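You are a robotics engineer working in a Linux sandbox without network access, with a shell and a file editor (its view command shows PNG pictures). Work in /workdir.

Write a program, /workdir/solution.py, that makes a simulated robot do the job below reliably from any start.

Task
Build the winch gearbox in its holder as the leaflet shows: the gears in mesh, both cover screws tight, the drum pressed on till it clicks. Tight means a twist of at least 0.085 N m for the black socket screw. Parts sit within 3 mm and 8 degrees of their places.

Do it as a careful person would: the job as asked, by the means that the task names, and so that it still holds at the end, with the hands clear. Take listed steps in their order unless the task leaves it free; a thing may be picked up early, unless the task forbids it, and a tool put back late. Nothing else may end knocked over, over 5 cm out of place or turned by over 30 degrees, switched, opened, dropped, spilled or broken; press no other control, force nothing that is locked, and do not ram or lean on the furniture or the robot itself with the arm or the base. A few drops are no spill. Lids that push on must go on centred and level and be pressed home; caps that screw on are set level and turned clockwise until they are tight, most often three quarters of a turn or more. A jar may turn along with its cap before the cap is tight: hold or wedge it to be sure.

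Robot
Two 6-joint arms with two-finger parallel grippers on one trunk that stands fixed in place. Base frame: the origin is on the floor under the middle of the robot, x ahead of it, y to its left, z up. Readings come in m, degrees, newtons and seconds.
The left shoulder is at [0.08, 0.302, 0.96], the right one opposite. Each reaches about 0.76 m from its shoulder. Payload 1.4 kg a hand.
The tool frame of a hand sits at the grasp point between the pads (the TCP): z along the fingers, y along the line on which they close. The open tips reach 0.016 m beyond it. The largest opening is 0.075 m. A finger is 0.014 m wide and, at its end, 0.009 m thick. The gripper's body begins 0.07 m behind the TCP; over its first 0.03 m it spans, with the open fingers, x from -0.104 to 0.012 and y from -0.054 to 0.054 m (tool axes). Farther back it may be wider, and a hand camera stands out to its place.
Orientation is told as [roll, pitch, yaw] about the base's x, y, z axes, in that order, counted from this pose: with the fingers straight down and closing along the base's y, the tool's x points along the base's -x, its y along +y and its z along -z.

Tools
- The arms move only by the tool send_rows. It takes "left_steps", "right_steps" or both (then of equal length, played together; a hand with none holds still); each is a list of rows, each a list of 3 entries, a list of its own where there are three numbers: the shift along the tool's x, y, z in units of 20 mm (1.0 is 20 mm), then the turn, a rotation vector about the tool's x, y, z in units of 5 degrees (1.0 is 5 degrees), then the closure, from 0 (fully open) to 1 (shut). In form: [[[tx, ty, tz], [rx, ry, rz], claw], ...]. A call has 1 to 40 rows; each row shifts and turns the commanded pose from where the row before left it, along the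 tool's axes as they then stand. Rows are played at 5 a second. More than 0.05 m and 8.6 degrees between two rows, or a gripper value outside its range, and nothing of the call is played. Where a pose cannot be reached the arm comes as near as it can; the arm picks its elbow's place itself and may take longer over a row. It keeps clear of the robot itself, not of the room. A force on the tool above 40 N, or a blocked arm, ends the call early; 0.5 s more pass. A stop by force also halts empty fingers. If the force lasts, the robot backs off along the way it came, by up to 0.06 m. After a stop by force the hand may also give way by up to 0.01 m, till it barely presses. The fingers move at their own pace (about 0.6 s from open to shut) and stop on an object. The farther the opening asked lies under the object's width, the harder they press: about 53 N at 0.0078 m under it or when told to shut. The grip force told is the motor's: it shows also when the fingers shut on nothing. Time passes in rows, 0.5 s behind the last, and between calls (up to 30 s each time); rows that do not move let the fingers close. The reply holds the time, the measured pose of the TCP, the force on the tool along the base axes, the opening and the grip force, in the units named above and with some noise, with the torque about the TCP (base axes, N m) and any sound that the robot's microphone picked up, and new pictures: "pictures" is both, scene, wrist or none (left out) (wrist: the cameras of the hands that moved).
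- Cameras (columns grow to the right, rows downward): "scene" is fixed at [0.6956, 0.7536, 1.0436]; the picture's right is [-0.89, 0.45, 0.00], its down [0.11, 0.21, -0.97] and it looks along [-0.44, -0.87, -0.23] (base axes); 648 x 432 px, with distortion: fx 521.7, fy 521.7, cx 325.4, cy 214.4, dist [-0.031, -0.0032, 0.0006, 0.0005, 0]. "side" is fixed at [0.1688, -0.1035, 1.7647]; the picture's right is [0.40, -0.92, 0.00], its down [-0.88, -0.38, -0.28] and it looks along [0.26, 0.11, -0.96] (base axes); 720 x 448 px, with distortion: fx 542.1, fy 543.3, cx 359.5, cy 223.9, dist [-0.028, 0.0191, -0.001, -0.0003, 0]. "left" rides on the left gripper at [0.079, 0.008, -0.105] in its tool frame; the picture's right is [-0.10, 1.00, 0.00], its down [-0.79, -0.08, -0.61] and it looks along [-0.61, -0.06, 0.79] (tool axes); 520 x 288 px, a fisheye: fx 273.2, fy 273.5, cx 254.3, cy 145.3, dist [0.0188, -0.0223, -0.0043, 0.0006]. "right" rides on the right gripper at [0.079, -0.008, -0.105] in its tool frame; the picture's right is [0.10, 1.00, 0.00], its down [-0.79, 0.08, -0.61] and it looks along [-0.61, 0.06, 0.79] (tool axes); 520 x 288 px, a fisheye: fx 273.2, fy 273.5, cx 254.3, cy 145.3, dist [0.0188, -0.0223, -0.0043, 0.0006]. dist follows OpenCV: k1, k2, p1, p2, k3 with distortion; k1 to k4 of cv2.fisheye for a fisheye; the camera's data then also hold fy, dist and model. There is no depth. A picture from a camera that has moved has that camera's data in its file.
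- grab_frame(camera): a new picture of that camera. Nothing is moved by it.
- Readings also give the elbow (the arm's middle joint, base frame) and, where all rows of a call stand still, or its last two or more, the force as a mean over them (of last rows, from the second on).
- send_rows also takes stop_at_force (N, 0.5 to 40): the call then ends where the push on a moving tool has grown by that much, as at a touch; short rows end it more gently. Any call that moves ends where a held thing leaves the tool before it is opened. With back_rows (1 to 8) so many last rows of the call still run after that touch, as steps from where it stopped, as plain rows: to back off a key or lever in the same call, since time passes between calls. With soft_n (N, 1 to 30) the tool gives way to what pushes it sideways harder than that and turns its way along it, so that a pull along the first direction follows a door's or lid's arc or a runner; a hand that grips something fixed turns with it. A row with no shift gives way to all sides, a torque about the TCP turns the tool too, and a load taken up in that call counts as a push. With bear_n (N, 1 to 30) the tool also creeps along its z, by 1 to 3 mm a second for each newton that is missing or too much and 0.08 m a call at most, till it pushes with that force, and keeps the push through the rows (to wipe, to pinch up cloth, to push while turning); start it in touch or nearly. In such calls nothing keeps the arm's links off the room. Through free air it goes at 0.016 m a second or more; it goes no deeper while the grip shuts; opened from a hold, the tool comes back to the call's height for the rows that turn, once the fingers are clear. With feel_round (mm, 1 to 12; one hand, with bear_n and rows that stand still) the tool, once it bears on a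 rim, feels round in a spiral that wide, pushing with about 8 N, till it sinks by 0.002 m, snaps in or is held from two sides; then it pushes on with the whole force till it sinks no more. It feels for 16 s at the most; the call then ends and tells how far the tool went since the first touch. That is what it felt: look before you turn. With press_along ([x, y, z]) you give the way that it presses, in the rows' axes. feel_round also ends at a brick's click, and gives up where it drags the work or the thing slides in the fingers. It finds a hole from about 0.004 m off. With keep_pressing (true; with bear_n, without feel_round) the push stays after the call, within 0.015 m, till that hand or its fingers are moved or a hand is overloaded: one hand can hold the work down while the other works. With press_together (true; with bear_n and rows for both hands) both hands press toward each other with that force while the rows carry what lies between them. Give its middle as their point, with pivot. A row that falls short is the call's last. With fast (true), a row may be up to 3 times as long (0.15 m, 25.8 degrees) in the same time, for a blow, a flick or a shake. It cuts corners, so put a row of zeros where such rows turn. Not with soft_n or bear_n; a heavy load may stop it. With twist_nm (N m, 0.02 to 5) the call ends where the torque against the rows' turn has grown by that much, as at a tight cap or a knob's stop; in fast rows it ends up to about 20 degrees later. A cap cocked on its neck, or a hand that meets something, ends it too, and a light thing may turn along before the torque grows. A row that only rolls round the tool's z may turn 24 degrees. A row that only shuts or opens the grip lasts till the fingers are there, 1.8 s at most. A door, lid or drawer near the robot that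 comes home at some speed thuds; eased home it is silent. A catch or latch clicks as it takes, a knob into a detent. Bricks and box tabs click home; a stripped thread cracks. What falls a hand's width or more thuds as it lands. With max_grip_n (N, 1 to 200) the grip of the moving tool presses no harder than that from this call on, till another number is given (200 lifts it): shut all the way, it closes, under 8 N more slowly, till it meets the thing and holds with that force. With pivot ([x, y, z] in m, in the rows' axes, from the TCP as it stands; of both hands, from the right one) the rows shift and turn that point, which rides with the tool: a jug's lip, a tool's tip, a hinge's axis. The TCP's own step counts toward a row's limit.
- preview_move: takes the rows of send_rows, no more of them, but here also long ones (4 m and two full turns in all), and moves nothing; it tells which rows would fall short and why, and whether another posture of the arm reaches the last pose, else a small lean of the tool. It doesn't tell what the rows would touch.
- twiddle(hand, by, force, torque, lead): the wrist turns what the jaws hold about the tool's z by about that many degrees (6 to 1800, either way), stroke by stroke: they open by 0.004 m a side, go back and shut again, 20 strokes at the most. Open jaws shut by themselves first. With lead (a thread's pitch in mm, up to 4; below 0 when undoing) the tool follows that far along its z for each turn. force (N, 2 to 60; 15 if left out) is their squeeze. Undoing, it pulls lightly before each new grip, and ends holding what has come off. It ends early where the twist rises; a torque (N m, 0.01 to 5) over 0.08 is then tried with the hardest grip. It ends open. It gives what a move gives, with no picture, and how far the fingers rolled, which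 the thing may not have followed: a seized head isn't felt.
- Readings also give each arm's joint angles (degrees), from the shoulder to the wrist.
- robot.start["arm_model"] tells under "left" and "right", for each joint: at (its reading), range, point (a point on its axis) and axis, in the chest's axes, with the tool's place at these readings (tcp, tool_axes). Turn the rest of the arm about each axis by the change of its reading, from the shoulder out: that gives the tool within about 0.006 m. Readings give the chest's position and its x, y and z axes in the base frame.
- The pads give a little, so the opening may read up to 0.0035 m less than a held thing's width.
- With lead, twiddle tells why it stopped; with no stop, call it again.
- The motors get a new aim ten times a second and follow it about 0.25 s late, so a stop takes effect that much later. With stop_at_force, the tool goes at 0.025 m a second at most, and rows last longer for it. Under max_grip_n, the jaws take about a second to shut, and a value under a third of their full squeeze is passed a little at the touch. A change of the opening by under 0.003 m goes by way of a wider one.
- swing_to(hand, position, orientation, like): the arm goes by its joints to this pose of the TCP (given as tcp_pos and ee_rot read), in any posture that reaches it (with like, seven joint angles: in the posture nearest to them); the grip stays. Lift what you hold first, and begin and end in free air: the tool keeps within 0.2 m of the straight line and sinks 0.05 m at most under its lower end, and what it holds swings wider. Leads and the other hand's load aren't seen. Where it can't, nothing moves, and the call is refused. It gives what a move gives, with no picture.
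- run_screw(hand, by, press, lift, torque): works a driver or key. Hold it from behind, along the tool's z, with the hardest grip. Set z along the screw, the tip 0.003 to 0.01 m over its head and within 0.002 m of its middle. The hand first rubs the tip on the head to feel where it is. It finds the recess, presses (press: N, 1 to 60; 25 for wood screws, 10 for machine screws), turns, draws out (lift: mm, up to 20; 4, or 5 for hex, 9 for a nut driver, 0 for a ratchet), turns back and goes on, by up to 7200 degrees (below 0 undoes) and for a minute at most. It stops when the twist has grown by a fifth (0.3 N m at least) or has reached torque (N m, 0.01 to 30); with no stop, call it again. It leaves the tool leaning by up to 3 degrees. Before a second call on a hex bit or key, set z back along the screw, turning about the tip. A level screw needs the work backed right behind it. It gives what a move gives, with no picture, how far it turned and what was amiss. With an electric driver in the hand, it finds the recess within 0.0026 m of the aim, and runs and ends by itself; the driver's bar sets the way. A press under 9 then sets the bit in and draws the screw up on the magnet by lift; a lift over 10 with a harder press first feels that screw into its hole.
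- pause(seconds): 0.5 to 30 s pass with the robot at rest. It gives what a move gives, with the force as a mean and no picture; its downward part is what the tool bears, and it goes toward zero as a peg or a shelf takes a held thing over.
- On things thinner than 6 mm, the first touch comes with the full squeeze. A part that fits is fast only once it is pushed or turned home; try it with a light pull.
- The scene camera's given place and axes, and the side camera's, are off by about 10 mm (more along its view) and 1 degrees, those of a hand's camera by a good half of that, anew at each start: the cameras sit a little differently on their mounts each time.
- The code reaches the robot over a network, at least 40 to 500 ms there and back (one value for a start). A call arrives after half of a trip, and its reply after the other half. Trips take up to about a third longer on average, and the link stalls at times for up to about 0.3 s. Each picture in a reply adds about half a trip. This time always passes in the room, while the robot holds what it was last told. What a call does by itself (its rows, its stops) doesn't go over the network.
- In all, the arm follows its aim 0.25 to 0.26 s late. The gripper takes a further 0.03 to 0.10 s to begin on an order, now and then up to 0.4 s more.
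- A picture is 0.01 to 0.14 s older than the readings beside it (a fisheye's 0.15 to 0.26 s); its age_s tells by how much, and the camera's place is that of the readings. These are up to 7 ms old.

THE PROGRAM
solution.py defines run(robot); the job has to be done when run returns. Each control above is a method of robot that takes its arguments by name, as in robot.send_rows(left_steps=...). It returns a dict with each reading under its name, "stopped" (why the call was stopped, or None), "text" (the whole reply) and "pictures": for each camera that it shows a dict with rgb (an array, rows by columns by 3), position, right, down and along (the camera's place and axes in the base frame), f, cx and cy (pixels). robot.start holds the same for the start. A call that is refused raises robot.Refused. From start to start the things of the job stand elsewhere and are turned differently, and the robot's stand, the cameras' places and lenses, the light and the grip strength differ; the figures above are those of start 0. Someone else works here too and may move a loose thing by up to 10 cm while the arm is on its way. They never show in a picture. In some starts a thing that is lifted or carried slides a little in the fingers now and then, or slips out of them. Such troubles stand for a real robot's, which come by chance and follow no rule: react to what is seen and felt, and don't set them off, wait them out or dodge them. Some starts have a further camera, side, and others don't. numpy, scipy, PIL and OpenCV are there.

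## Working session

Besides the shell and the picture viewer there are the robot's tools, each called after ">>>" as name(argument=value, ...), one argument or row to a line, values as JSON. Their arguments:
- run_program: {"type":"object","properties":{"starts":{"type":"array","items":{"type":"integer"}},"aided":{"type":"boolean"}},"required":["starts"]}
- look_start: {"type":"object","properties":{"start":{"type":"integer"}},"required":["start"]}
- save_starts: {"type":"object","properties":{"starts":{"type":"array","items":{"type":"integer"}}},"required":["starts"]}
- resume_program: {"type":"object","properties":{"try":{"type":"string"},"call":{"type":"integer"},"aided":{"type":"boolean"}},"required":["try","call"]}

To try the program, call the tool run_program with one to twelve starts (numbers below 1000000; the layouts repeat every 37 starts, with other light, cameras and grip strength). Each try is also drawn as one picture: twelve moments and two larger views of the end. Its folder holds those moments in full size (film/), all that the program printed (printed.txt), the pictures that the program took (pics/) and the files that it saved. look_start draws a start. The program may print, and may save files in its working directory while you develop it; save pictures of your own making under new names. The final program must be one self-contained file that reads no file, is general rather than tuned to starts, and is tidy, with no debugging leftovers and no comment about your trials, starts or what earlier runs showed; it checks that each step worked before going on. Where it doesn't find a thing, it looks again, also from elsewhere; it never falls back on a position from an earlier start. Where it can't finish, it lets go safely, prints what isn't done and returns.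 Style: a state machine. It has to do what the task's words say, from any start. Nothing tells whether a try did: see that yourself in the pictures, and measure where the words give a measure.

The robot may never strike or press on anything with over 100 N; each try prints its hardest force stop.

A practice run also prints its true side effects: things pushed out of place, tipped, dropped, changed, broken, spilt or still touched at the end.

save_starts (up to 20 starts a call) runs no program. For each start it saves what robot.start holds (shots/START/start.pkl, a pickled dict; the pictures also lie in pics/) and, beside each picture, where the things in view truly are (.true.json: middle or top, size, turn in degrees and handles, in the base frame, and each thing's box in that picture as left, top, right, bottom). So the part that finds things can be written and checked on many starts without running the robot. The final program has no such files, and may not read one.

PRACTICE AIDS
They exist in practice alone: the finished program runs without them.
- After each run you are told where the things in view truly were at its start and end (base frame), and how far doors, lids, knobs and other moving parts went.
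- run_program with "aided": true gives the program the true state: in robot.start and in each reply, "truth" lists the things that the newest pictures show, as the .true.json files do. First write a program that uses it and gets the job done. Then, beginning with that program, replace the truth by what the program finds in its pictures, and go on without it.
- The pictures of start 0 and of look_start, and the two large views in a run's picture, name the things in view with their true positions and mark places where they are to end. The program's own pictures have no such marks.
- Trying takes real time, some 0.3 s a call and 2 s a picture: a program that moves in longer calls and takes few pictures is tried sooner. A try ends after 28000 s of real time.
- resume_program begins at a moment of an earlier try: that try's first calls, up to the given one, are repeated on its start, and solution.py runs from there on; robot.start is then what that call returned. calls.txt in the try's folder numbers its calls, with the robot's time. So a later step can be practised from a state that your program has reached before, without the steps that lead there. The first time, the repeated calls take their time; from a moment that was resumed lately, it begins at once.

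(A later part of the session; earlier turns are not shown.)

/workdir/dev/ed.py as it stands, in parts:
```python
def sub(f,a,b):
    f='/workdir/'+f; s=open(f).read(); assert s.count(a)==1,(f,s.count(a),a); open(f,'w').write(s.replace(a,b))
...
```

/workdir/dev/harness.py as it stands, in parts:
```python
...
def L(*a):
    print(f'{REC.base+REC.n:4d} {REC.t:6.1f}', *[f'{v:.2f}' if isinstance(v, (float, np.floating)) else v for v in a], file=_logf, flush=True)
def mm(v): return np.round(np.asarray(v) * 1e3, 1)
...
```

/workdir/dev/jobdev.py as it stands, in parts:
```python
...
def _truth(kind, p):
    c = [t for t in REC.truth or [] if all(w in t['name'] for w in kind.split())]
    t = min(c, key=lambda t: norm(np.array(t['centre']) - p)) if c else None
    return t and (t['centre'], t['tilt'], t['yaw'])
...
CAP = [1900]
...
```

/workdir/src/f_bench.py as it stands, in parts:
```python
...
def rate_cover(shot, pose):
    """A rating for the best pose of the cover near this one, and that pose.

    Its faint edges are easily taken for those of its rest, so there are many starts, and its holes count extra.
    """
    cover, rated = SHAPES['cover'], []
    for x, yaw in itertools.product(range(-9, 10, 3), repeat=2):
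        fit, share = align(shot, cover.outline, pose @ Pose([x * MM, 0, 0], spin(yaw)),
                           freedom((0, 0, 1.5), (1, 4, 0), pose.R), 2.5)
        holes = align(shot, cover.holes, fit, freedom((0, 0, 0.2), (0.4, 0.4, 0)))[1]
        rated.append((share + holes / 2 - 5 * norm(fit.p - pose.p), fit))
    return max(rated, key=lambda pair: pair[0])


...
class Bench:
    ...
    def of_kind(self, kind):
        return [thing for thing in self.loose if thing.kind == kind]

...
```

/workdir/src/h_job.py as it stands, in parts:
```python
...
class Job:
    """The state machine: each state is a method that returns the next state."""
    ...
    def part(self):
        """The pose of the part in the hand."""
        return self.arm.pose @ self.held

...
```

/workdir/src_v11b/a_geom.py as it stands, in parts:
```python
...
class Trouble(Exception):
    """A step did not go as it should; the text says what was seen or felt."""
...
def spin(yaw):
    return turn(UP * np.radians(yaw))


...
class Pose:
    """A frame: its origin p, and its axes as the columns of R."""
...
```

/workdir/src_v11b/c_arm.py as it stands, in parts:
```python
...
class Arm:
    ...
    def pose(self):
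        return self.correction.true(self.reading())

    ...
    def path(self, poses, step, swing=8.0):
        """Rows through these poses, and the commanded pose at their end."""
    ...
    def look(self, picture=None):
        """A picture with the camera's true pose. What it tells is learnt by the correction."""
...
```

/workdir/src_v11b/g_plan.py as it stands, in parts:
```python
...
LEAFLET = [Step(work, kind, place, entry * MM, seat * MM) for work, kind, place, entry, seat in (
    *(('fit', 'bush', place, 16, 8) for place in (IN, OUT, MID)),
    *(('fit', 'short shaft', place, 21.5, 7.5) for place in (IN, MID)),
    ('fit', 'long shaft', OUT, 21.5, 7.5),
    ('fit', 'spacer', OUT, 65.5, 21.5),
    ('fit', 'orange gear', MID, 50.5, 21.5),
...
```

```bash
cd /workdir; cat dev/harness.py; cat ex/e26.py ex/e25.py ex/none.py; cat dev/mock.py
```

```text
# ---- dev only ----
import pickle, sys, io, time, traceback
np.set_printoptions(precision=4, suppress=True, linewidth=200)
_G = globals()
class Rec:
    def __init__(s, robot):
        s.r = robot; s.log = [('start', {}, robot.start)]; s.Refused = robot.Refused; s.start = robot.start
        s.base = 0; s.f = open('log.pkl', 'wb'); pickle.dump(s.log[0], s.f); s.n = 0; s.t = 0; s.truth = {}
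    def __getattr__(s, n):
        def f(**k):
            try:
                o = getattr(s.r, n)(**k)
            finally:
                s.n += 1
            pickle.dump((n, k, o), s.f); s.f.flush()
            if s.f.tell() > 33e6: s.f = open(f'log{s.n:05d}.pkl', 'wb')
            s.t = o.get('t', s.t)
            if o.get('truth'): s.truth = o['truth']
            if o.get('stopped') and 'changed by' not in o['stopped']: L('   STOP', o['stopped'][:120])
            return o
        return f
_logf = open('log.txt', 'w'); REC = None
def L(*a):
    print(f'{REC.base+REC.n:4d} {REC.t:6.1f}', *[f'{v:.2f}' if isinstance(v, (float, np.floating)) else v for v in a], file=_logf, flush=True)
def mm(v): return np.round(np.asarray(v) * 1e3, 1)
def dm(v): return np.round(np.asarray(v) * ([57.3] * 3 + [1e3] * 3), 1)
class _P(pickle.Pickler):
    def persistent_id(s, o):
        if o is REC: return 'robot'
        if isinstance(o, type) and _G.get(o.__name__) is o: return 'c:' + o.__name__
        if callable(o) and _G.get(getattr(o, '__name__', '')) is o: return 'c:' + o.__name__
        for k, v in SHAPES.items():
            if o is v: return 's:' + k
    def reducer_override(s, o):
        if not isinstance(o, type) and _G.get(type(o).__name__) is type(o) and not isinstance(o, BaseException):
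            return object.__new__, (type(o),), o.__dict__
        return NotImplemented
class _U(pickle.Unpickler):
    def persistent_load(s, k):
        return REC if k == 'robot' else _G[k[2:]] if k[0] == 'c' else SHAPES[k[2:]]
def checkpoint(state, note=''):
    n = REC.base + REC.n
    with open(f'state_{n}.pkl', 'wb') as f: _P(f).dump(state)
    L('== checkpoint', note)
def restore(run, n):
    REC.base = n
    return _U(open(f'/workdir/runs/{run}/state_{n}.pkl', 'rb')).load()
_npic = [0]
def show(s, pts=(), name='', zoom=2, box=None):
    im = np.clip((s.rgb / 255) ** 0.75 * 255, 0, 255)
    x0, y0, x1, y1 = [int(v) for v in (box if box is not None else (0, 0, 520, 288))]
    im = cv2.warpAffine(im, np.array([[zoom, 0, -x0 * zoom], [0, zoom, -y0 * zoom]], float), (int((x1 - x0) * zoom), int((y1 - y0) * zoom)), flags=cv2.INTER_CUBIC)
    im = np.ascontiguousarray(np.clip(im, 0, 255).astype(np.uint8))
    for P, col in zip(pts, [(255, 255, 0), (255, 0, 255), (0, 255, 255)] * 9):
        for q in (s.project(P).reshape(-1, 2) - [x0, y0]) * zoom: cv2.circle(im, (int(round(q[0])), int(round(q[1]))), 1 if zoom > 2.5 else 0, col, -1)
    cv2.putText(im, f'{REC.base+REC.n} {name}', (2, 12), 0, .45, (255, 255, 255))
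    cv2.imwrite(f'my_{REC.base+REC.n:04d}_{_npic[0]}.png', im[..., ::-1]); _npic[0] += 1
def drawn(s, outline, pose): return pose @ outline(pose.inv() @ s.pose.p)[0]
def zoomed(s, items, name='', half=55):
    pts = [drawn(s, o, p) for o, p in items]; c = s.project(pts[0].mean(0))
    show(s, pts, name, 165 / half, (c[0] - half, c[1] - half, c[0] + half, c[1] + half))
def run(robot):
    global REC
    REC = Rec(robot)
    try:
        dev_main(REC)
    except Exception:
        L(traceback.format_exc()); print(traceback.format_exc()[-600:])
# dev only: drops each shaft once on purpose while it is carried, and stops after the shafts
CAP[0] = 900
_INJ = {}
_send_plain = Arm.send
def _inject(self, rows, aim, **k):
    if not _INJ:
        r = np.random.default_rng(int(abs(sum(self.robot.start['left_tcp_pos']) * 1e7 + sum(self.robot.start['right_ee_rot']) * 1e5)))
        _INJ.update(plan={s: r.uniform(.55, .8) for s in (3, 4, 5)}); L('## INJECT PLAN', _INJ['plan'])
    n = len(LEAFLET) - len(JOB.todo); left = _INJ['plan'].get(n)
    if left is None or not JOB.held or k or not JOB.plan.step or len(rows) < 12: return _send_plain(self, rows, aim, **k)
    left = int(left * len(rows))
    del _INJ['plan'][n]; loose = 1 - (self.width + .008) / OPENING
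    rows = (rows + self.still(4))[:left + 4]; rows = rows[:left] + [[a, b, loose] for a, b, _ in rows[left:]]
    _send_plain(self, rows, aim); self.aim = self.reading()
    _send_plain(self, [[[0, 0, 0], [0, 0, 0], loose]] * 3, self.aim); self.reply = dict(self.reply, **{self.hand + '_gripper_width': 0.0})
    L('## DROP', JOB.thing.kind, mm(JOB.part.p), 'rel', mm(JOB.bench.case.inv() @ JOB.part.p), 'w', mm(self.width))
    raise Trouble('dropped on purpose')
Arm.send = _inject
_done = Job.done
def _d(self):
    if len(LEAFLET) - len(self.todo) >= 5: raise ValueError('shafts done')
    return _done(self)
Job.done = _d
_run_state = Job.recover
def _r(self):
    if self.troubles > 3: raise ValueError('too many troubles')
    return _run_state(self)
Job.recover = _r
# dev only: drops parts on purpose (opens the fingers), to test the recovery
CAP[0] = 2100
_INJ = {}
_send_plain = Arm.send
def _inject(self, rows, aim, **k):
    if not _INJ:
        r = np.random.default_rng(int(abs(sum(self.robot.start['left_tcp_pos']) * 1e7 + sum(self.robot.start['right_ee_rot']) * 1e5)))
        steps = [r.integers(0, 3)] * (r.random() < .6) + [r.integers(3, 6)] * (r.random() < .6) + list(r.choice([6, 7, 8, 9, 11, 12, 16], 2, replace=False))
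        _INJ.update(plan={int(s): int(r.integers(5, 46)) for s in steps}); L('## INJECT PLAN', _INJ['plan'])
    n = len(LEAFLET) - len(JOB.todo); left = _INJ['plan'].get(n)
    if left is None or not JOB.held or k or not JOB.plan.step or sys._getframe(1).f_code.co_name == 'snap': return _send_plain(self, rows, aim, **k)
    if left >= len(rows): _INJ['plan'][n] -= len(rows); return _send_plain(self, rows, aim, **k)
    del _INJ['plan'][n]; loose = 1 - (self.width + .008) / OPENING
    rows = (rows + self.still(4))[:left + 4]; rows = rows[:left] + [[a, b, loose] for a, b, _ in rows[left:]]
    _send_plain(self, rows, aim); self.aim = self.reading()
    _send_plain(self, [[[0, 0, 0], [0, 0, 0], loose]] * 3, self.aim); self.reply = dict(self.reply, **{self.hand + '_gripper_width': 0.0})
    L('## DROP', JOB.thing.kind, mm(JOB.part.p), 'rel', mm(JOB.bench.case.inv() @ JOB.part.p), 'w', mm(self.width))
    raise Trouble('dropped on purpose')
Arm.send = _inject
_done = Job.done
def _d(self):
    T = REC.truth or []; c = [t for t in T if 'gearbox case' in t['name']]
    for t in T if c else ():
        d = np.array(t['centre']) - c[0]['centre']
        if abs(d[0]) < .03 and abs(d[1]) < .07 and t['tilt'] > 20 and any(w in t['name'] for w in ('bush', 'shaft')):
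            L('## BROKEN', t['name'], mm(d), t['tilt']); raise ValueError('broken')
    return _done(self)
Job.done = _d

"""logic dry run: python3 dev/mock.py LAYOUT SEED [exp files]; no vision"""
exec(open('/workdir/dev/truthbench.py').read())
import os, time
os.makedirs('/tmp/mock', exist_ok=True); os.chdir('/tmp/mock')
LAY, rng = int(sys.argv[1]), np.random.default_rng(int(sys.argv[2]))
for f in ['dev/harness.py', 'dev/jobdev.py'] + sys.argv[3:]: exec(compile(open('/workdir/' + f).read(), f, 'exec'))
from scipy.spatial.transform import Rotation
TRUE, _ = full_bench(LAY); ERR = float(os.environ.get('ERR', .7)); SLIP = float(os.environ.get('SLIP', 0))
class Mock:
    class Refused(Exception): pass
    def __init__(s):
        s.start = pickle.load(open(f'/workdir/shots/{LAY}/start.pkl', 'rb')); s.t = 0
        s.pose = {h: Arm(s, h).reading() for h in HANDS}; s.w = {h: .075 for h in HANDS}; s.held = None; s.fit = []
    def reply(s, stopped=None, text=''):
        o = {'t': s.t, 'stopped': stopped, 'text': text, 'pictures': {h: s.start['pictures'][h] for h in HANDS}}
        for h in HANDS:
            o.update({h + '_tcp_pos': s.pose[h].p.tolist(), h + '_ee_rot': Rotation.from_matrix(s.pose[h].R @ FINGERS_DOWN).as_euler('xyz', degrees=True).tolist(), h + '_gripper_width': s.w[h], h + '_wrist_force': [0, 0, 0], h + '_wrist_torque': [0, 0, 0], h + '_gripper_force': 0})
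        return o
    def floor(s, th, p, was):
        l = TRUE.case.inv() @ p
        for st in LEAFLET:
            off = norm(l[:2] - [0, st.place])
            if st.kind == th.kind and off < .006:
                if was > TABLE + st.entry - .001 and off > .001: return TABLE + st.entry
                if st.kind in CATCHES and was > TABLE + st.seat + .008 and s.teeth: return TABLE + st.seat + .009
                return TABLE + st.seat
        return TABLE
    def send_rows(s, left_steps=None, right_steps=None, **k):
        h, rows = ('left', left_steps) if left_steps else ('right', right_steps); assert 0 < len(rows) <= 40; s.t += 1.1; s.teeth = rng.random() < .5
        for t, r, c in rows:
            t, r = np.array(t) * .02, np.array(r) * 5; assert norm(t) <= .0501 and (norm(r) <= 8.6 or (norm(r[:2]) + norm(t) < 1e-6 and norm(r) <= 24)) and 0 <= c <= 1, (t, r, c); s.t += .2
            old = s.pose[h]; new = old @ Pose(t, turn(np.radians(r))); s.pose[h] = new; w = OPENING * (1 - c)
            if s.held and s.held[0] == h:
                _, th, rel = s.held
                slip = norm(t) > .01 and rng.random() < SLIP or (w > s.w[h] + .002 and norm(t) > .001)
                if w > s.w[h] + .002 or slip:
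                    p = (old @ rel).p; s.teeth = rng.random() < .2; z = s.floor(th, p, p[2]); s.held = None
                    if z > TABLE: th.pose = Pose(at(p, z), spin(th.pose.yaw))
                    elif slip:
                        rl = TRUE.relief([th])
                        while True:
                            q = laid(th.kind, p + at(rng.normal(0, .04, 2), 0), rng.uniform(0, 360), rng.choice(LEANS[th.kind])).on_level(TABLE)
                            if q.middle[0] > .2 and rl.under(q.pose @ q.shape.skin(), 3).max() <= TABLE: break
                        th.pose = q.pose; L('#### SLIP', th.kind, mm(q.middle), round(q.pose.yaw), round(q.lean))
                    else: th.pose = th.rested().pose
                    if c == 1: s.w[h] = 0; return s.reply('the held thing left the tool')
                else:
                    th.pose = new @ rel; z = s.floor(th, th.pose.p, (old @ rel).p[2])
                    if th.underside < z - 1e-4:
                        s.pose[h] = new.shifted(UP * (z - th.underside)); th.pose = s.pose[h] @ rel
                        if 'stop_at_force' in k: return s.reply('the force on the tool changed by as much as was asked')
                    continue
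            tip = new @ np.array([0, 0, .0125])
            near = [th for th in TRUE.loose if norm((th.middle - tip)[:2]) < (.014 if th.upright and th.kind != 'cover' else .03) and th.underside - .002 < min((new @ HEEL)[2], (new @ TOE)[2]) < max(s_[:, 2].max() for s_ in th.solids())]
            if near and w < s.w[h] - .001 and c == 1 and s.w[h] > grip_of(near[0]).width:
                th = min(near, key=lambda th: abs(tip[2] - th.pose.p[2] - GRIPS[th.kind].height)); s.w[h] = grip_of(th).width - .0015
                if th.kind in REVERSIBLE and th.pose.R[:, 2] @ JOB.thing.pose.R[:, 2] < 0: th.reverse()
                s.held = h, th, between_pads(th, new); continue
            s.w[h] = w
            if w < .0095 and 'stop_at_force' in k:
                low = (new @ HEEL)[2]; tops = [th.pose.p[2] + th.shape.height for th in TRUE.loose if norm((th.middle - tip)[:2]) < .012 and (w < .005 or 'shaft' not in th.kind)]
                if tops and low < max(tops): s.pose[h] = new.shifted(UP * (max(tops) - low)); return s.reply('the force on the tool changed by as much as was asked')
        if 'twist_nm' in k and rng.random() < .5: return s.reply('the torque grew')
        return dict(s.reply(), heard='snap' if s.held and s.held[1].kind == 'drum' and s.held[1].pose.p[2] < .7925 and rng.random() < .5 else None)
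    def grab_frame(s, camera): return s.reply()
    def preview_move(s, **k): return s.reply()
    def pause(s, seconds): return s.reply()
    def twiddle(s, hand, **k): s.w[hand] = .018; return s.reply(None, 'twist')
Correction.true = lambda s, p: p; Correction.read = lambda s, p, rounds=4: p
def _look(self, picture=None):
    sh = Shot(self.robot.start['pictures'][self.hand], self.pose @ self.nominal); sh.tool = self.pose; sh.located = True; return sh
Arm.look = _look; Arm.snap = lambda s: None; zoomed = lambda *a, **k: None
align = lambda shot, outline, pose, cov, search=0: (pose, .7)
def _see(self, shot, doubt):
    thing = self.thing
    c = [t for t in TRUE.loose if t.kind == thing.kind and norm(t.middle - thing.middle) < .01]
    if not c: raise Trouble('not where it was')
    thing.pose = thing.pose.shifted(c[0].middle - thing.middle + at(rng.normal(0, ERR * MM, 2), 0))
Job.see_thing = _see; Bench.tell_apart = lambda *a: None
def _loose(self): return [Thing(t.kind, Pose(t.pose.p, t.pose.R)) for t in TRUE.loose if not covers(TRUE.case, CASE_HALF, t.middle)]
def orient(self):
    for a in self.arms: a.mount = a.nominal
    self.use(self.arms[0]); self.bench = copy.copy(TRUE); self.bench.fitted = []; return self.survey
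def survey(self): self.bench.loose = _loose(self); return self.choose
def _again(self, shots, lost, seat=None):
    self.loose = [t for t in self.loose if t is not lost]
    c = [t for t in _loose(self) if t.kind == lost.kind and all(norm(t.middle - o.middle) > .005 for o in self.loose)]
    if c: lost.pose = min(c, key=lambda t: norm(t.middle - lost.middle)).pose
    self.loose.append(lost); return bool(c)
Job.orient = orient; Job.survey = survey; Bench.find_again = _again
t0 = time.time(); run(Mock()); print('sim', round(REC.t), 'calls', REC.n, 'real', round(time.time() - t0), 'left', len(JOB.todo))
```

```bash
cd /workdir; sed -n 312,372p src/h_job.py; awk 'length>120{print FILENAME": "FNR}' src/*.py; for a in "29 1" "36 2" "22 3"; do python3 dev/mock.py $a ex/none.py 2>&1 | tail -2 & done; wait
```

```text
            dropped_in = seat and thing.upright and norm((thing.pose.p - seat.p)[:2]) < 3 * MM
        else:
            dropped_in = seat and thing.kind not in ON_SHAFT
        if dropped_in:
            bench.loose.remove(thing)
            bench.fitted.append(thing)
            return self.feel
        return self.examine if found else self.survey

    def examine(self):
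        """Looks closely at the thing from two sides, to know how it lies and to take it unseen."""
        thing, self.plan = self.thing, None
        arm, poses = plan_views(self.arms, self.bench, thing)
        self.use(arm)
        shots = self.views_from(poses)
        if thing.kind == 'spacer':
            self.bench.tell_apart(shots, thing)
        thing.examined = self.bench.find_again(shots, thing)
        for shot in shots:
            self.see_thing(shot, 1.5)
        thing.examined = True
        return self.choose

    def choose(self):
        """Plans the next step of the leaflet, or what has to be done before it."""
        if not self.todo or self.plans >= MOST_PLANS:
            return self.finish
        step, self.plan, self.thing, self.stroke = self.todo[0], None, None, None
        self.plans += 1
        if step.work != 'fit':
            return self.reach_screw
        things = self.bench.of_kind(step.kind)
        if not things:
            raise Trouble(f'the {step.kind} was not found')
        if all(thing.examined or thing.upright and thing.kind != 'spacer' for thing in things):
            self.plan = plan_step(self.arms, self.bench, step)
        if self.plan:
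            self.thing = self.plan.thing
            return self.examine if self.plan.blind and not self.thing.examined else self.approach
        unsure = [thing for thing in things if not thing.examined]
        self.thing = min(unsure, key=lambda thing: thing.upright, default=None)
        if not self.thing:
            raise Trouble(f'no way was found to take the {step.kind}')
        return self.examine

    # ---- states: handling a part ----

    def approach(self):
        """Goes over the thing, and makes sure that it is there."""
        plan, thing = self.plan, self.thing
        self.use(plan.arm)
        self.arm.claw = 1 - plan.opening / OPENING
        grasp, before = plan.grasp(), thing.pose
        clear = self.bench.relief().lift(grasp @ gripper_skin(plan.opening)) + 0.01
        over = within_reach(self.arm, grasp.shifted(UP * clear))
        if not self.arm.can_pass(self.way_to(over) + [grasp]):
            self.arm.barred.append(grasp)
            return self.choose
        self.travel(over)
        shot = self.arm.look()
        if plan.blind:
not done: fit the drum
sim 449 calls 184 real 22 left 7
not done: fit the drum
sim 477 calls 194 real 24 left 7
not done: fit the drum
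sim 495 calls 179 real 28 left 7
```

```bash
cd /workdir; sed -n 300,545p src/f_bench.py
```

```text
        spacer, screw = (max(fit_of(shots, guess) for guess in restings(shots, kind, thing.middle, thing.underside))
                         for kind in LOOKALIKES)
        thing.evidence = spacer - screw if max(spacer, screw) > 0.85 else 0.0
        black = self.of_kind('spacer') + self.of_kind('screw')
        likeliest = max(black, key=lambda other: other.evidence)
        for other in black:
            kind = 'spacer' if other is likeliest and other.evidence > -0.1 else 'screw'
            if kind != other.kind:
                other.kind, other.pose, other.examined = kind, Pose(at(other.middle, other.underside)), False

    def find_again(self, shots, lost, seat=None):
        """Looks for one thing in new pictures, also at a pose into which it may have dropped; whether it was found."""
        self.loose = [thing for thing in self.loose if thing is not lost]
        if lost.kind == 'cover':
            found = self.sight_cover(shots, seat)
        else:
            by_a_hole = lost.kind in SHAFTS and any(
                norm((self.block @ at((0, y), 0) - lost.pose.p)[:2]) < 5 * MM for y in BLOCK_HOLES if self.block)
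            found = by_a_hole and self.sightings(shots, [lost.kind]) or self.sight_fallen(shots, lost.kind, lost, seat)
        if found:
            lost.pose = found[0].pose
        self.loose.append(lost)
        return bool(found)

    def read(self, shots, wanted):
        """Takes in a round of pictures. wanted are the kinds of the parts that are not fitted yet."""
        self.read_ground(shots)
        self.read_block(shots)
        self.loose = self.sight_cover(shots) if 'cover' in wanted else []
        self.loose += self.sightings(shots, wanted)
        for kind in wanted:
            if kind != 'cover' and len(self.of_kind(kind)) < wanted.count(kind):
                self.loose += self.sight_fallen(shots, kind)

    def read_block(self, shots):
        """The block is found by the red key that stands at one of its ends."""
        red = top_view(shots, ('red',), TABLE + KEY_HANDLE[:, 2].mean())
        key = find_slab(red, KEY_HANDLE.max(0)[:2] - (0, KEY_HOLE))[0]
        guesses = [key @ Pose([0, 0, 0], spin(yaw + half)) @ Pose([0, -KEY_HOLE, 0])
                   for yaw in (-6, -3, 0, 3, 6) for half in (0, 180)]
        fits = [fit_slab(shots, block_outline, guess, (0,)) for guess in guesses + [self.block] if guess]
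        pose, share = max(fits, key=lambda fit: fit[1] + agreement(shots, [fit[0] @ BLOCK], WOOD))
        if share > 0.25:
            self.block = pose

    def shafts_in_block(self, shots):
        """A rating for each length of shaft in each hole of the block that holds one."""
        for y in BLOCK_HOLES:
            pose = Pose(self.block @ at((0, y), HOLE_FLOOR))
            fits = [shaft_fit(shot, pose, 1) for shot in nearest_views(shots, pose.p[None] + UP * 0.04)]
            if fits and np.mean([fit[1] for fit in fits]) > 0.42:
                yield 1.5, Thing('short shaft', pose)
                yield 1.5 + np.mean([fit[2] for fit in fits]), Thing('long shaft', pose)

    def sight_cover(self, shots, seat=None):
        """The cover: on its rest, flat on the table, or near a seat."""
        outline = SHAPES['cover'].outline
        found = [fit_slab(shots, outline, seat, (0,))] if seat else []
        found = [fit for fit in found if fit[1] > 0.45]
        for z in (REST_TOP, 0) if self.rest else (REST_TOP,):
            pose, merit = find_slab(top_view(shots, ('glass',), TABLE + z + 4 * MM), CASE_HALF)
            if merit > 0.3:
                pose, share = fit_slab(shots, outline, pose.shifted(UP * z))
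                found.append((refit_cover(nearest_views(shots, pose @ outline(UP)[0]), pose), share))
        if not found:
            return []
        pose = max(found, key=lambda fit: fit[1])[0]
        if abs(pose.p[2] - TABLE - REST_TOP) < MM:
            self.rest = pose.shifted(-UP * REST_TOP)
        return [Thing('cover', pose)]

    def read_ground(self, shots):
        """Maps the mat, the bare table, and the height of the large things that stand on it.

        Dark things count as boxes, with any paper that juts out from their top; white ones, like the
        leaflet, rise away from the robot.
        """
        teal, wood, dark, white = (top_view(shots, colours, MAT) for colours in
                                   (('mat',), ('table', 'beech'), DARK, ('white',)))
        _, patches, stats, _ = cv2.connectedComponentsWithStats(np.uint8(grown(grown(teal > 0.5, -2), 4)))
        if len(stats) < 2:
            raise Trouble('the cutting mat is not in view')
        self.mat = grown(patches == 1 + stats[1:, cv2.CC_STAT_AREA].argmax(), -2)
        self.bare = self.mat | (wood > 0.3)
        near, right = np.percentile(CELLS[self.bare][:, :2], 0.3, axis=0)
        other = (teal >= 0) & (teal + wood < 0.12) & (CELLS[..., 0] > near + 0.015) & (CELLS[..., 1] > right + 0.015)
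        boxes = grown(grown(other & (dark > 0.5), -9), 9)
        _, patches = cv2.connectedComponents(np.uint8(grown(grown(other & ~boxes, -7), 7)))
        slopes = (np.bincount(patches.ravel(), white.ravel() > 0.6) * CELL ** 2 > 0.003)[patches] & (patches > 0)
        slopes = grown(grown(slopes, 25), -25) & ~self.mat
        depth = np.zeros(slopes.shape)
        for k in range(1, len(depth)):
            depth[k] = np.where(slopes[k] | ((teal[k] < 0) & (depth[k - 1] > 0)), depth[k - 1] + CELL, 0)
        paper = grown(boxes, 15) & (top_view(shots, ('white',), TABLE + BOX_TOP) > 0.5)
        heights = np.maximum((depth > 0) * (1.45 * depth + 8 * MM), grown(boxes | paper, 4) * (BOX_TOP + 5 * MM))
        self.ground = np.minimum(heights / MM, 255).astype(np.uint8)
        self.bare &= ~slopes
        self.table = grown(grown(self.bare, 25), -25) & (self.ground == 0)

    def may_stand_at(self, point):
        """Whether a part is to be expected with its foot at this point, on the table or on the cover."""
        if point[2] > TABLE:
            return any(covers(cover.pose, CASE_HALF + 4 * MM, point) for cover in self.of_kind('cover'))
        taken = [(cover.pose, CASE_HALF) for cover in self.of_kind('cover')]
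        taken += [(self.case, HOLDER_HALF), (self.block, BLOCK_HALF)]
        return not any(pose and covers(pose, half, point) for pose, half in taken + self.shadows())

    def shadows(self):
        """The rectangles around the bars of the cover's rest, in which a shadow can pass for a black part."""
        return [(self.rest @ Pose(bar.mean(0)), REST_HALF + 8 * MM) for bar in REST_BARS if self.rest]

    def on_table(self, thing):
        """Whether the thing has bare table around it, or stands on the cover."""
        around = ring(thing.shape.radius + 9 * MM, 0, 24, thing.middle)[0]
        return thing.pose.p[2] > TABLE + 5 * MM or self.bare[cell_of(around)].mean() > 0.45

    def blobs(self, shots, kind):
        """Places for a thing of this kind under the blobs of its colour, each with its nearest picture."""
        shape, found = SHAPES[kind], []
        floors = {TABLE} | {cover.pose.p[2] + cover.shape.height for cover in self.of_kind('cover')}
        for shot in shots:
            mask = grown(grown(shot.coloured(COLOURS_OF[kind]), 1), -1)
            _, _, stats, centres = cv2.connectedComponentsWithStats(np.uint8(mask))
            for z in floors:
                feet = shot.on_level(centres[1:], z + shape.height / 2) - UP * shape.height / 2
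                away = norm(feet - shot.pose.p)
                size = stats[1:, cv2.CC_STAT_AREA] * (away / shot.focal[0]) ** 2
                size /= shape.radius * (1.8 * shape.radius + shape.height)
                for k in np.nonzero((away < 0.42) & (size > 0.25) & (size < 2.5))[0]:
                    thing = Thing(kind, Pose(at(feet[k], z)))
                    if self.may_stand_at(thing.pose.p) and self.on_table(thing):
                        found.append((away[k] / min(size[k], 0.7), thing, shot))
        kept = []
        for _, thing, shot in sorted(found, key=lambda blob: blob[0]):
            if sum(norm(thing.pose.p - other.pose.p) < 6 * MM for other, _ in kept) < 2:
                kept.append((thing, shot))
        return kept

    def sightings(self, shots, wanted):
        """The likeliest places of the wanted parts as they are laid out, apart from the known things."""
        rated = list(self.shafts_in_block(shots)) if self.block else []
        for kind in sorted(set(wanted) - {'cover', *SHAFTS}):
            for thing, shot in self.blobs(shots, kind):
                for bearing in bearings(kind, thing.middle, LEANS[kind][:2 if kind == 'screw' else 1]):
                    guess = centred(shot, bearing.on_level(thing.pose.p[2]))
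                    if guess.likeness(shot)[0] < 0.35:
                        continue
                    if agreement(shots, guess.solids(), COLOURS_OF[kind]) > 0.3:
                        views = [view for view in shots if view.shows(view.project(guess.middle))]
                        rated.append((0.8 * edge_share(shots, guess) + 0.6 * match(views, guess)
                                      - 0.05 * (not guess.upright), guess))
        ranked = sorted((pair for pair in rated if pair[0] > 0.35), key=lambda pair: -pair[0])
        orders = [ranked] + [[pair] + ranked for pair in ranked if pair[1].kind == 'spacer']
        return max((self.first_come(order, wanted) for order in orders), key=lambda choice: choice[0])[1]

    def first_come(self, rated, wanted):
        """The sum of the scores, and the things, if each of these is taken for which there is room and need."""
        total, found, wanted = 0.0, [], list(wanted)
        for score, thing in rated:
            apart = all(norm((thing.middle - other.middle)[:2]) > thing.shape.radius + other.shape.radius
                        for other in found + self.loose if other.kind != 'cover')
            if apart and thing.kind in wanted:
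                wanted.remove(thing.kind)
                found.append(thing)
                total += score
        return total, found

    def without_known(self, shot):
        """The picture with the colours of what is known to be there hidden, and with the glints on coloured parts."""
        glints = shot.coloured(STEEL) & ~grown(grown(shot.coloured(STEEL), -3), 4)
        groups = [(thing.solids(), ('grey', 'white', 'glass') if thing.kind == 'cover' else
                   COLOURS_OF[thing.kind] + STEEL * (COLOURS_OF[thing.kind][0] in STEEL + DARK))
                  for thing in self.loose + self.fitted]
        for pose, solids, colours in ((self.case, HOLDER, STEEL), (self.rest, REST_BARS, WOOD),
                                      (self.block, [BLOCK], WOOD),
                                      (self.block, [KEY_STEM, KEY_HANDLE], STEEL + ('red',))):
            if pose:
                groups.append(([pose @ ((s[:, None] + s) / 2).reshape(-1, 3) for s in solids], colours))
        plain = copy.copy(shot)
        plain.labels = shot.labels
        for solids, colours in groups:
            plain.hidden = plain.hidden | grown(shot.paint(solids), 2) & (shot.coloured(colours) | glints)
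        return plain

    def spots_of(self, shots, kind):
        """Points over the table at which the pictures agree on a blob of this kind's colour."""
        shape, spots = SHAPES[kind], []
        masks = [grown(grown(shot.coloured(COLOURS_OF[kind]), -1), 1) for shot in shots]
        blurred = [cv2.GaussianBlur(np.float32(mask), (0, 0), 2.5) for mask in masks]
        for shot, mask in zip(shots, masks):
            _, _, stats, centres = cv2.connectedComponentsWithStats(np.uint8(mask))
            for area, centre in zip(stats[1:, cv2.CC_STAT_AREA], centres[1:]):
                points = shot.on_level(centre, TABLE + np.arange(3, 78, 2) * MM)
                away = norm(points[0] - shot.pose.p)
                size = area * (away / shot.focal[0]) ** 2 / (shape.radius * (1.8 * shape.radius + shape.height))
                if away < 0.42 and 0.2 < size < 3 and self.table[cell_of(points[0])]:
                    support = sum(sample(image, view.project(points)[None])[0] * view.shows(view.project(points))
                                  for view, image in zip(shots, blurred)) - 3 * (points[:, 2] - TABLE)
                    spots.append((support.max() * min(size, 0.7), points[support.argmax()]))
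        kept = []
        for _, spot in sorted(spots, key=lambda spot: -spot[0]):
            if all(norm(spot - other) > 6 * MM for other in kept):
                kept.append(spot)
        return kept[:8]

    def buried(self, thing):
        """Whether the thing would be on the table in the midst of the case, the block or a shadow."""
        slabs = [(self.case, CASE_HALF), (self.block, BLOCK_HALF)] + self.shadows() * (thing.kind in LOOKALIKES)
        return thing.underside < TABLE + 5 * MM and any(
            pose and covers(pose, half, thing.middle) for pose, half in slabs)

    def sight_fallen(self, shots, kind, last=None, seat=None):
        """A part that may lie anywhere and in any way, in a list; that is empty if none is in view.

        It is likeliest near where it was last, and it may have dropped into a seat.
        """
        def views_of(point):
            return sorted((shot for shot in shots if shot.shows(shot.project(point))
                           and relief.seen(shot.pose.p, point[None] + UP * 3 * MM)[0]),
                          key=lambda shot: norm(shot.pose.p - point))[:3]

        relief, rated = self.relief(), []
        shots = [self.without_known(shot) for shot in shots]
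        if seat:
            thing = Thing(kind, seat)
            views = views_of(seat @ at((0, 0), thing.shape.height))
            rated.append((fit_of(views, thing) + 0.05, thing))
        if last and (views := views_of(last.middle)):
            thing = climb(views, Thing(kind, last.pose), False)
            rated.append((fit_of(views, thing) + 0.04, thing))
        for spot in self.spots_of(shots, kind):
            views = views_of(spot)
            for z in {TABLE, relief.under(spot, 1)} if views else ():
                rated += [(fit_of(views, thing), thing) for thing in restings(views, kind, spot, z)]
            if len(views) > 1:
                starts = bearings(kind, spot, LEANS[kind])
                thing = climb(views, max(starts, key=lambda thing: match(views, thing)), True)
                skin = thing.pose @ thing.shape.skin()
                propped = relief.under(skin, 2).max() > max(thing.underside, TABLE) + 3 * MM
                if propped and not self.ground[cell_of(skin)].any():
                    rated.append((match(views, thing) + max(edge_share(views, thing), 0.32) - 0.12, thing))
        rated = [(score - (norm((thing.middle - last.middle)[:2]) if last else 0), thing) for score, thing in rated
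                 if score > 0.65 and self.table[cell_of(thing.middle)] and not self.buried(thing)]
        return [thing for _, thing in sorted(rated, key=lambda pair: -pair[0])[:1]]
```

```bash
cd /workdir; python3 dev/mock.py 29 1 ex/none.py 2>&1 | tail -1; grep -E "==|plan|found|TROUBLE" /tmp/mock/log.txt | tail -24 | cut -c1-170
```

```text
sim 449 calls 184 real 11 left 7
 169  423.6 == choose cover
 169  423.6    plan cover [ 424.6 -154.4  750. ] right (90, 0, 0, False) 68.00 goal [330.    0.  782.7] 90 step 9.75  tilt 0
 169  423.6 == approach cover
 171  426.3 == choose cover
 171  426.3    plan cover [ 423.8 -154.4  750. ] right (90, 0, 0, False) 68.00 goal [330.    0.  782.7] 90 step 9.72  tilt 0
 171  426.3 == approach cover
 173  429.0 == choose cover
 173  429.0    plan cover [ 425.6 -155.2  750. ] right (90, 0, 0, False) 68.00 goal [330.    0.  782.7] 90 step 9.68  tilt 0
 173  429.0 == approach cover
 175  431.7 == choose cover
 175  431.7    plan cover [ 424.3 -154.6  750. ] right (90, 0, 0, False) 68.00 goal [330.    0.  782.7] 90 step 9.63  tilt 0
 175  431.7 == approach cover
 177  434.4 == choose cover
 177  434.4    plan cover [ 425.5 -154.3  750. ] right (90, 0, 0, False) 68.00 goal [330.    0.  782.7] 90 step 9.57  tilt 0
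 177  434.4 == approach cover
 179  437.1 == choose cover
 179  437.1    plan cover [ 425. -155.  750.] right (90, 0, 0, False) 68.00 goal [330.    0.  782.7] 90 step 9.51  tilt 0
 179  437.1 == approach cover
 181  439.8 == choose cover
 181  439.8    plan cover [ 425.5 -155.9  750. ] right (90, 0, 0, False) 68.00 goal [330.    0.  782.7] 90 step 9.44  tilt 0
 181  439.8 == approach cover
 183  442.5 == choose cover
 183  442.5    plan cover [ 425.5 -153.5  750. ] right (90, 0, 0, False) 68.00 goal [330.    0.  782.7] 90 step 9.44  tilt 0
 183  442.5 == finish cover
```

```bash
cd /workdir; python3 - <<'E'
import sys; sys.path.insert(0,'/workdir/dev')
from ed import *
sub('f_bench', "itertools.product(range(-9, 10, 3), repeat=2)", "itertools.product((0, -3, 3, -6, 6, -9, 9), repeat=2)") if False else None
E
cat dev/ed.py; sed -i 's/itertools.product(range(-9, 10, 3), repeat=2)/itertools.product((0, -3, 3, -6, 6, -9, 9), repeat=2)/' src/f_bench.py; grep -n "0, -3, 3" src/*.py
cat > ex/e27.py <<'E'
# dev only: the cover alone; wrong end once, a trouble while threading, then giving up with it in the hand
SKIP = tuple(k for k in range(len(LEAFLET)) if k != 10); CAP[0] = 600
_n = dict(choose=0, thread=0)
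_choose = Job.choose
def _c(self):
    if not _n['choose']:
        c = self.bench.of_kind('cover')[0]; L('## cover seen', mm(c.pose.p), round(c.pose.yaw), _truth('cover', c.pose.p))
        c.pose = c.pose @ Pose([0.004, 0, 0], spin(176)); L('## FLIPPED', round(c.pose.yaw))
    _n['choose'] += 1
    return _choose(self)
Job.choose = _c
def _t(self):
    _n['thread'] += 1; self.arm.look(); L('## at thread', mm(self.part.p), round(self.part.yaw), _truth('cover', self.part.p), 'case', round(self.bench.case.yaw), _truth('gearbox case', self.part.p))
    if _n['thread'] == 2: self.troubles = 99
    raise Trouble('on purpose')
Job.thread = _t
E
for a in "29 1" "36 2" "22 3"; do python3 dev/mock.py $a ex/none.py 2>&1 | tail -1 & done; wait; python3 dev/mock.py 29 1 ex/e27.py | tail -3; grep -E "==|##|plan|found|TROUBLE" /tmp/mock/log.txt | cut -c1-170 | head -40; ./mk.sh "dev/jobdev.py ex/e27.py"
```

```text
def sub(f,a,b):
    f='/workdir/'+f; s=open(f).read(); assert s.count(a)==1,(f,s.count(a),a); open(f,'w').write(s.replace(a,b))
def between(f,a,z,b):
    """replaces from the start of a up to the start of z"""
    f='/workdir/'+f; s=open(f).read(); assert s.count(a)==1,(f,s.count(a),a); i=s.index(a); j=s.index(z,i+1); open(f,'w').write(s[:i]+b+s[j:])
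src/f_bench.py:235:    for x, yaw in itertools.product((0, -3, 3, -6, 6, -9, 9), repeat=2):
sim 843 calls 268 real 22 left 0
sim 983 calls 304 real 23 left 0
sim 925 calls 290 real 27 left 0
thread: on purpose
not done: fit the cover
sim 92 calls 25 real 1 left 1
   0    0.0 == orient bush
   1    6.1 == survey bush
   1    6.1 == choose cover
   1    6.1 ## cover seen [ 425. -155.  750.] 0 None
   1    6.1 ## FLIPPED 176
   1    6.1    plan cover [ 429. -155.  750.] right (90, -4, 0, False) 68.00 goal [330.    0.  782.7] 90 step 8.64  tilt -4
   1    6.1 == approach cover
   4   18.5 == grip cover
   7   23.6 == carry cover
   9   36.4 == thread cover
   9   36.4 ## at thread [330.    0.  821.2] 0 None case 0 None
   9   36.4 !! TROUBLE on purpose
   9   36.4 == recover cover
   9   36.4 == put_aside cover
   9   36.4 == carry cover
  11   48.2 == set_down cover
  13   53.8 == examine cover
  15   64.6    found cover 0.00 [ 425.5 -154.2  743. ] -4 0 None choose
  15   64.6 == choose cover
  15   64.6    plan cover [ 425.5 -154.2  740. ] right (90, 0, 0, False) 68.00 goal [330.    0.  782.7] 90 step 8.89 BLIND tilt 0
  15   64.6 == approach cover
  17   67.7 == grip cover
  20   72.6 == carry cover
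  21   77.3 == thread cover
  21   77.3 ## at thread [330.    0.  821.2] 0 None case 0 None
  21   77.3 !! TROUBLE on purpose
  21   77.3 == finish cover
built
```

>>> run_program(
  starts=[103,110,22,106],
  aided=true,
)

```text
start 103: the program ran to its end; ended at 224 s after 76 calls; force stops 0; side effects: none; picture: runs/045_start103/film.png
truly, at the start (base frame, m): bronze bush middle [0.477, 0.018, 0.747], turned 180.0 degrees; short steel shaft middle [0.556, 0.154, 0.769], turned -90.0 degrees; bronze bush middle [0.249, -0.124, 0.747], turned -145.0 degrees; short steel shaft middle [0.555, 0.12, 0.769], turned -90.0 degrees; bronze bush middle [0.435, 0.283, 0.747], turned -115.0 degrees; long steel shaft middle [0.555, 0.086, 0.777], turned -90.0 degrees; black spacer middle [0.253, 0.269, 0.744], turned -53.0 degrees; orange double gear middle [0.331, 0.147, 0.749], turned -96.0 degrees; white pinion middle [0.499, 0.167, 0.749], turned -164.0 degrees; blue output gear middle [0.239, 0.005, 0.744], turned -77.0 degrees; clear gearbox cover middle [0.425, -0.155, 0.753], turned -90.0 degrees; black socket screw middle [0.255, 0.111, 0.748], turned 110.0 degrees; black socket screw middle [0.264, -0.09, 0.748], turned -109.0 degrees; red winch drum middle [0.416, 0.032, 0.751], turned -58.0 degrees; purple gearbox case middle [0.33, 0.0, 0.763], turned -90.0 degrees; cover rest middle [0.425, -0.152, 0.745], turned -90.0 degrees
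truly, at the end (base frame, m): bronze bush middle [0.477, 0.018, 0.747], turned 180.0 degrees; short steel shaft middle [0.556, 0.154, 0.769], turned -90.0 degrees; bronze bush middle [0.249, -0.124, 0.747], turned -145.0 degrees; short steel shaft middle [0.555, 0.12, 0.769], turned -90.0 degrees; bronze bush middle [0.435, 0.283, 0.747], turned -115.0 degrees; long steel shaft middle [0.555, 0.086, 0.777], turned -90.0 degrees; black spacer middle [0.253, 0.269, 0.744], turned -53.0 degrees; orange double gear middle [0.331, 0.147, 0.749], turned -96.0 degrees; white pinion middle [0.499, 0.167, 0.749], turned -164.0 degrees; blue output gear middle [0.239, 0.005, 0.744], turned -77.0 degrees; clear gearbox cover middle [0.422, -0.161, 0.753], turned -95.0 degrees; black socket screw middle [0.255, 0.111, 0.748], turned 110.0 degrees; black socket screw middle [0.264, -0.09, 0.748], turned -109.0 degrees; red winch drum middle [0.416, 0.032, 0.751], turned -58.0 degrees; teal mailer right inner wall middle [0.338, 0.534, 0.741], turned to -0.0 degrees (shut 90.0, open 0.0); address label middle [0.446, 0.39, 0.815], turned -90.0 degrees
truly, parts that move: teal mailer right inner wall turns from 90 (shut) to 0 (open) degrees: -0 at the start, -0 to -0 on the way, -0 at the end
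thread: on purpose
thread: on purpose
not done: fit the cover

start 110: the program ran to its end; ended at 240 s after 76 calls; force stops 0; side effects: none; picture: runs/045_start110/film.png
truly, at the start (base frame, m): bronze bush middle [0.278, 0.191, 0.747], turned 55.0 degrees; short steel shaft middle [0.476, 0.101, 0.769], turned -69.0 degrees; bronze bush middle [0.333, 0.184, 0.747], turned -8.0 degrees; short steel shaft middle [0.488, 0.069, 0.769], turned -69.0 degrees; bronze bush middle [0.602, 0.103, 0.747], turned -78.0 degrees; long steel shaft middle [0.501, 0.038, 0.777], turned -69.0 degrees; black spacer middle [0.613, 0.057, 0.744], turned 96.0 degrees; orange double gear middle [0.334, -0.198, 0.749], turned 160.0 degrees; white pinion middle [0.548, -0.193, 0.749], turned 128.0 degrees; blue output gear middle [0.304, -0.28, 0.744], turned -130.0 degrees; clear gearbox cover middle [0.463, -0.175, 0.753], turned -88.0 degrees; black socket screw middle [0.581, -0.241, 0.748], turned -152.0 degrees; black socket screw middle [0.473, 0.231, 0.748], turned 148.0 degrees; red winch drum middle [0.545, -0.125, 0.751], turned 42.0 degrees; purple gearbox case middle [0.38, -0.05, 0.763], turned -90.0 degrees; red-handled hex key middle [0.537, -0.057, 0.789], turned -69.0 degrees
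truly, at the end (base frame, m): bronze bush middle [0.278, 0.191, 0.747], turned 55.0 degrees; short steel shaft middle [0.476, 0.101, 0.769], turned -69.0 degrees; bronze bush middle [0.333, 0.184, 0.747], turned -8.0 degrees; short steel shaft middle [0.488, 0.069, 0.769], turned -69.0 degrees; bronze bush middle [0.602, 0.103, 0.747], turned -78.0 degrees; long steel shaft middle [0.501, 0.038, 0.777], turned -69.0 degrees; black spacer middle [0.613, 0.057, 0.744], turned 96.0 degrees; orange double gear middle [0.334, -0.198, 0.749], turned 160.0 degrees; white pinion middle [0.548, -0.193, 0.749], turned 128.0 degrees; blue output gear middle [0.304, -0.28, 0.744], turned -130.0 degrees; clear gearbox cover middle [0.463, -0.175, 0.753], turned -89.0 degrees; black socket screw middle [0.581, -0.241, 0.748], turned -152.0 degrees; black socket screw middle [0.473, 0.231, 0.748], turned 148.0 degrees; red winch drum middle [0.545, -0.125, 0.751], turned 42.0 degrees; teal mailer right front ear middle [0.312, 0.549, 0.741], turned to -0.0 degrees (shut 90.0, open 0.0); teal mailer right inner wall middle [0.388, 0.484, 0.741], turned to -0.0 degrees (shut 90.0, open 0.0)
truly, parts that move: teal mailer right front ear turns from 90 (shut) to 0 (open) degrees: -0 at the start, -0 to -0 on the way, -0 at the end; teal mailer right inner wall turns from 90 (shut) to 0 (open) degrees: -0 at the start, -0 to -0 on the way, -0 at the end
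thread: on purpose
thread: on purpose
not done: fit the cover

start 22: the program ran to its end; ended at 440 s after 132 calls; force stops 2, the hardest at 51 N; side effects: none; picture: runs/045_start22/film.png
truly, at the start (base frame, m): bronze bush middle [0.508, -0.015, 0.747], turned -161.0 degrees; short steel shaft middle [0.573, 0.324, 0.769], turned -87.0 degrees; bronze bush middle [0.327, -0.015, 0.747], turned -14.0 degrees; short steel shaft middle [0.574, 0.29, 0.769], turned -87.0 degrees; bronze bush middle [0.574, 0.076, 0.747], turned -143.0 degrees; long steel shaft middle [0.576, 0.256, 0.777], turned -87.0 degrees; black spacer middle [0.502, 0.161, 0.744], turned 138.0 degrees; orange double gear middle [0.391, -0.166, 0.749], turned -172.0 degrees; white pinion middle [0.366, -0.028, 0.749], turned -68.0 degrees; blue output gear middle [0.398, -0.089, 0.744], turned -44.0 degrees; clear gearbox cover middle [0.576, -0.029, 0.753], turned -83.0 degrees; black socket screw middle [0.456, 0.336, 0.748], turned -138.0 degrees; black socket screw middle [0.48, 0.056, 0.748], turned -35.0 degrees; red winch drum middle [0.584, -0.141, 0.751], turned -68.0 degrees; purple gearbox case middle [0.43, 0.05, 0.763], turned -90.0 degrees; red-handled hex key middle [0.581, 0.154, 0.789], turned -87.0 degrees
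truly, at the end (base frame, m): bronze bush middle [0.508, -0.015, 0.747], turned -161.0 degrees; short steel shaft middle [0.573, 0.324, 0.769], turned -87.0 degrees; bronze bush middle [0.327, -0.015, 0.747], turned -14.0 degrees; short steel shaft middle [0.574, 0.29, 0.769], turned -87.0 degrees; bronze bush middle [0.574, 0.076, 0.747], turned -143.0 degrees; long steel shaft middle [0.576, 0.256, 0.777], turned -87.0 degrees; black spacer middle [0.502, 0.161, 0.744], turned 138.0 degrees; orange double gear middle [0.391, -0.166, 0.749], turned -172.0 degrees; white pinion middle [0.366, -0.028, 0.749], turned -68.0 degrees; blue output gear middle [0.398, -0.089, 0.744], turned -44.0 degrees; clear gearbox cover middle [0.572, 0.001, 0.753], turned -82.0 degrees; black socket screw middle [0.456, 0.336, 0.748], turned -138.0 degrees; black socket screw middle [0.48, 0.056, 0.748], turned -35.0 degrees; red winch drum middle [0.584, -0.14, 0.751], turned -68.0 degrees; teal mailer right front ear middle [0.361, 0.65, 0.741], turned to -0.0 degrees (shut 90.0, open 0.0); teal mailer right inner wall middle [0.438, 0.584, 0.741], turned to -0.0 degrees (shut 90.0, open 0.0)
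truly, parts that move: teal mailer right front ear turns from 90 (shut) to 0 (open) degrees: -0 at the start, -0 to -0 on the way, -0 at the end; teal mailer right inner wall turns from 90 (shut) to 0 (open) degrees: -0 at the start, -0 to -0 on the way, -0 at the end
grip: the hand met something on the way down to the cover
approach: stopped in row 8 (right hand): the force on the tool passed its limit at 51 N (the readings are from after the stop); the commanded pose is now the measured one
not done: fit the cover

start 106: the program ran to its end; ended at 240 s after 78 calls; force stops 0; side effects: none; picture: runs/045_start106/film.png
truly, at the start (base frame, m): bronze bush middle [0.299, 0.272, 0.747], turned 98.0 degrees; short steel shaft middle [0.516, 0.267, 0.769], turned -96.0 degrees; bronze bush middle [0.387, 0.242, 0.747], turned 117.0 degrees; short steel shaft middle [0.512, 0.233, 0.769], turned -96.0 degrees; bronze bush middle [0.28, 0.201, 0.747], turned -176.0 degrees; long steel shaft middle [0.509, 0.2, 0.777], turned -96.0 degrees; black spacer middle [0.605, 0.078, 0.744], turned -93.0 degrees; orange double gear middle [0.225, 0.024, 0.749], turned -96.0 degrees; white pinion middle [0.361, 0.199, 0.749], turned -141.0 degrees; blue output gear middle [0.505, -0.15, 0.744], turned 177.0 degrees; clear gearbox cover middle [0.504, -0.005, 0.753], turned -93.0 degrees; black socket screw middle [0.447, -0.068, 0.748], turned -69.0 degrees; black socket screw middle [0.461, -0.162, 0.748], turned -153.0 degrees; red winch drum middle [0.246, 0.139, 0.751], turned -78.0 degrees; purple gearbox case middle [0.33, 0.05, 0.763], turned -90.0 degrees; red-handled hex key middle [0.498, 0.098, 0.789], turned -96.0 degrees
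truly, at the end (base frame, m): bronze bush middle [0.299, 0.272, 0.747], turned 98.0 degrees; short steel shaft middle [0.516, 0.267, 0.769], turned -96.0 degrees; bronze bush middle [0.387, 0.242, 0.747], turned 117.0 degrees; short steel shaft middle [0.512, 0.233, 0.769], turned -96.0 degrees; bronze bush middle [0.28, 0.201, 0.747], turned -176.0 degrees; long steel shaft middle [0.509, 0.2, 0.777], turned -96.0 degrees; black spacer middle [0.605, 0.078, 0.744], turned -93.0 degrees; orange double gear middle [0.225, 0.024, 0.749], turned -96.0 degrees; white pinion middle [0.361, 0.199, 0.749], turned -141.0 degrees; blue output gear middle [0.505, -0.15, 0.744], turned 177.0 degrees; clear gearbox cover middle [0.501, -0.008, 0.753], turned -95.0 degrees; black socket screw middle [0.447, -0.068, 0.748], turned -69.0 degrees; black socket screw middle [0.461, -0.162, 0.748], turned -153.0 degrees; red winch drum middle [0.246, 0.139, 0.751], turned -78.0 degrees; address label middle [0.446, 0.44, 0.815], turned -90.0 degrees; teal mailer right inner wall middle [0.338, 0.584, 0.741], turned to -0.0 degrees (shut 90.0, open 0.0)
truly, parts that move: teal mailer right inner wall turns from 90 (shut) to 0 (open) degrees: -0 at the start, -0 to -0 on the way, -0 at the end
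thread: on purpose
thread: on purpose
not done: fit the cover
```

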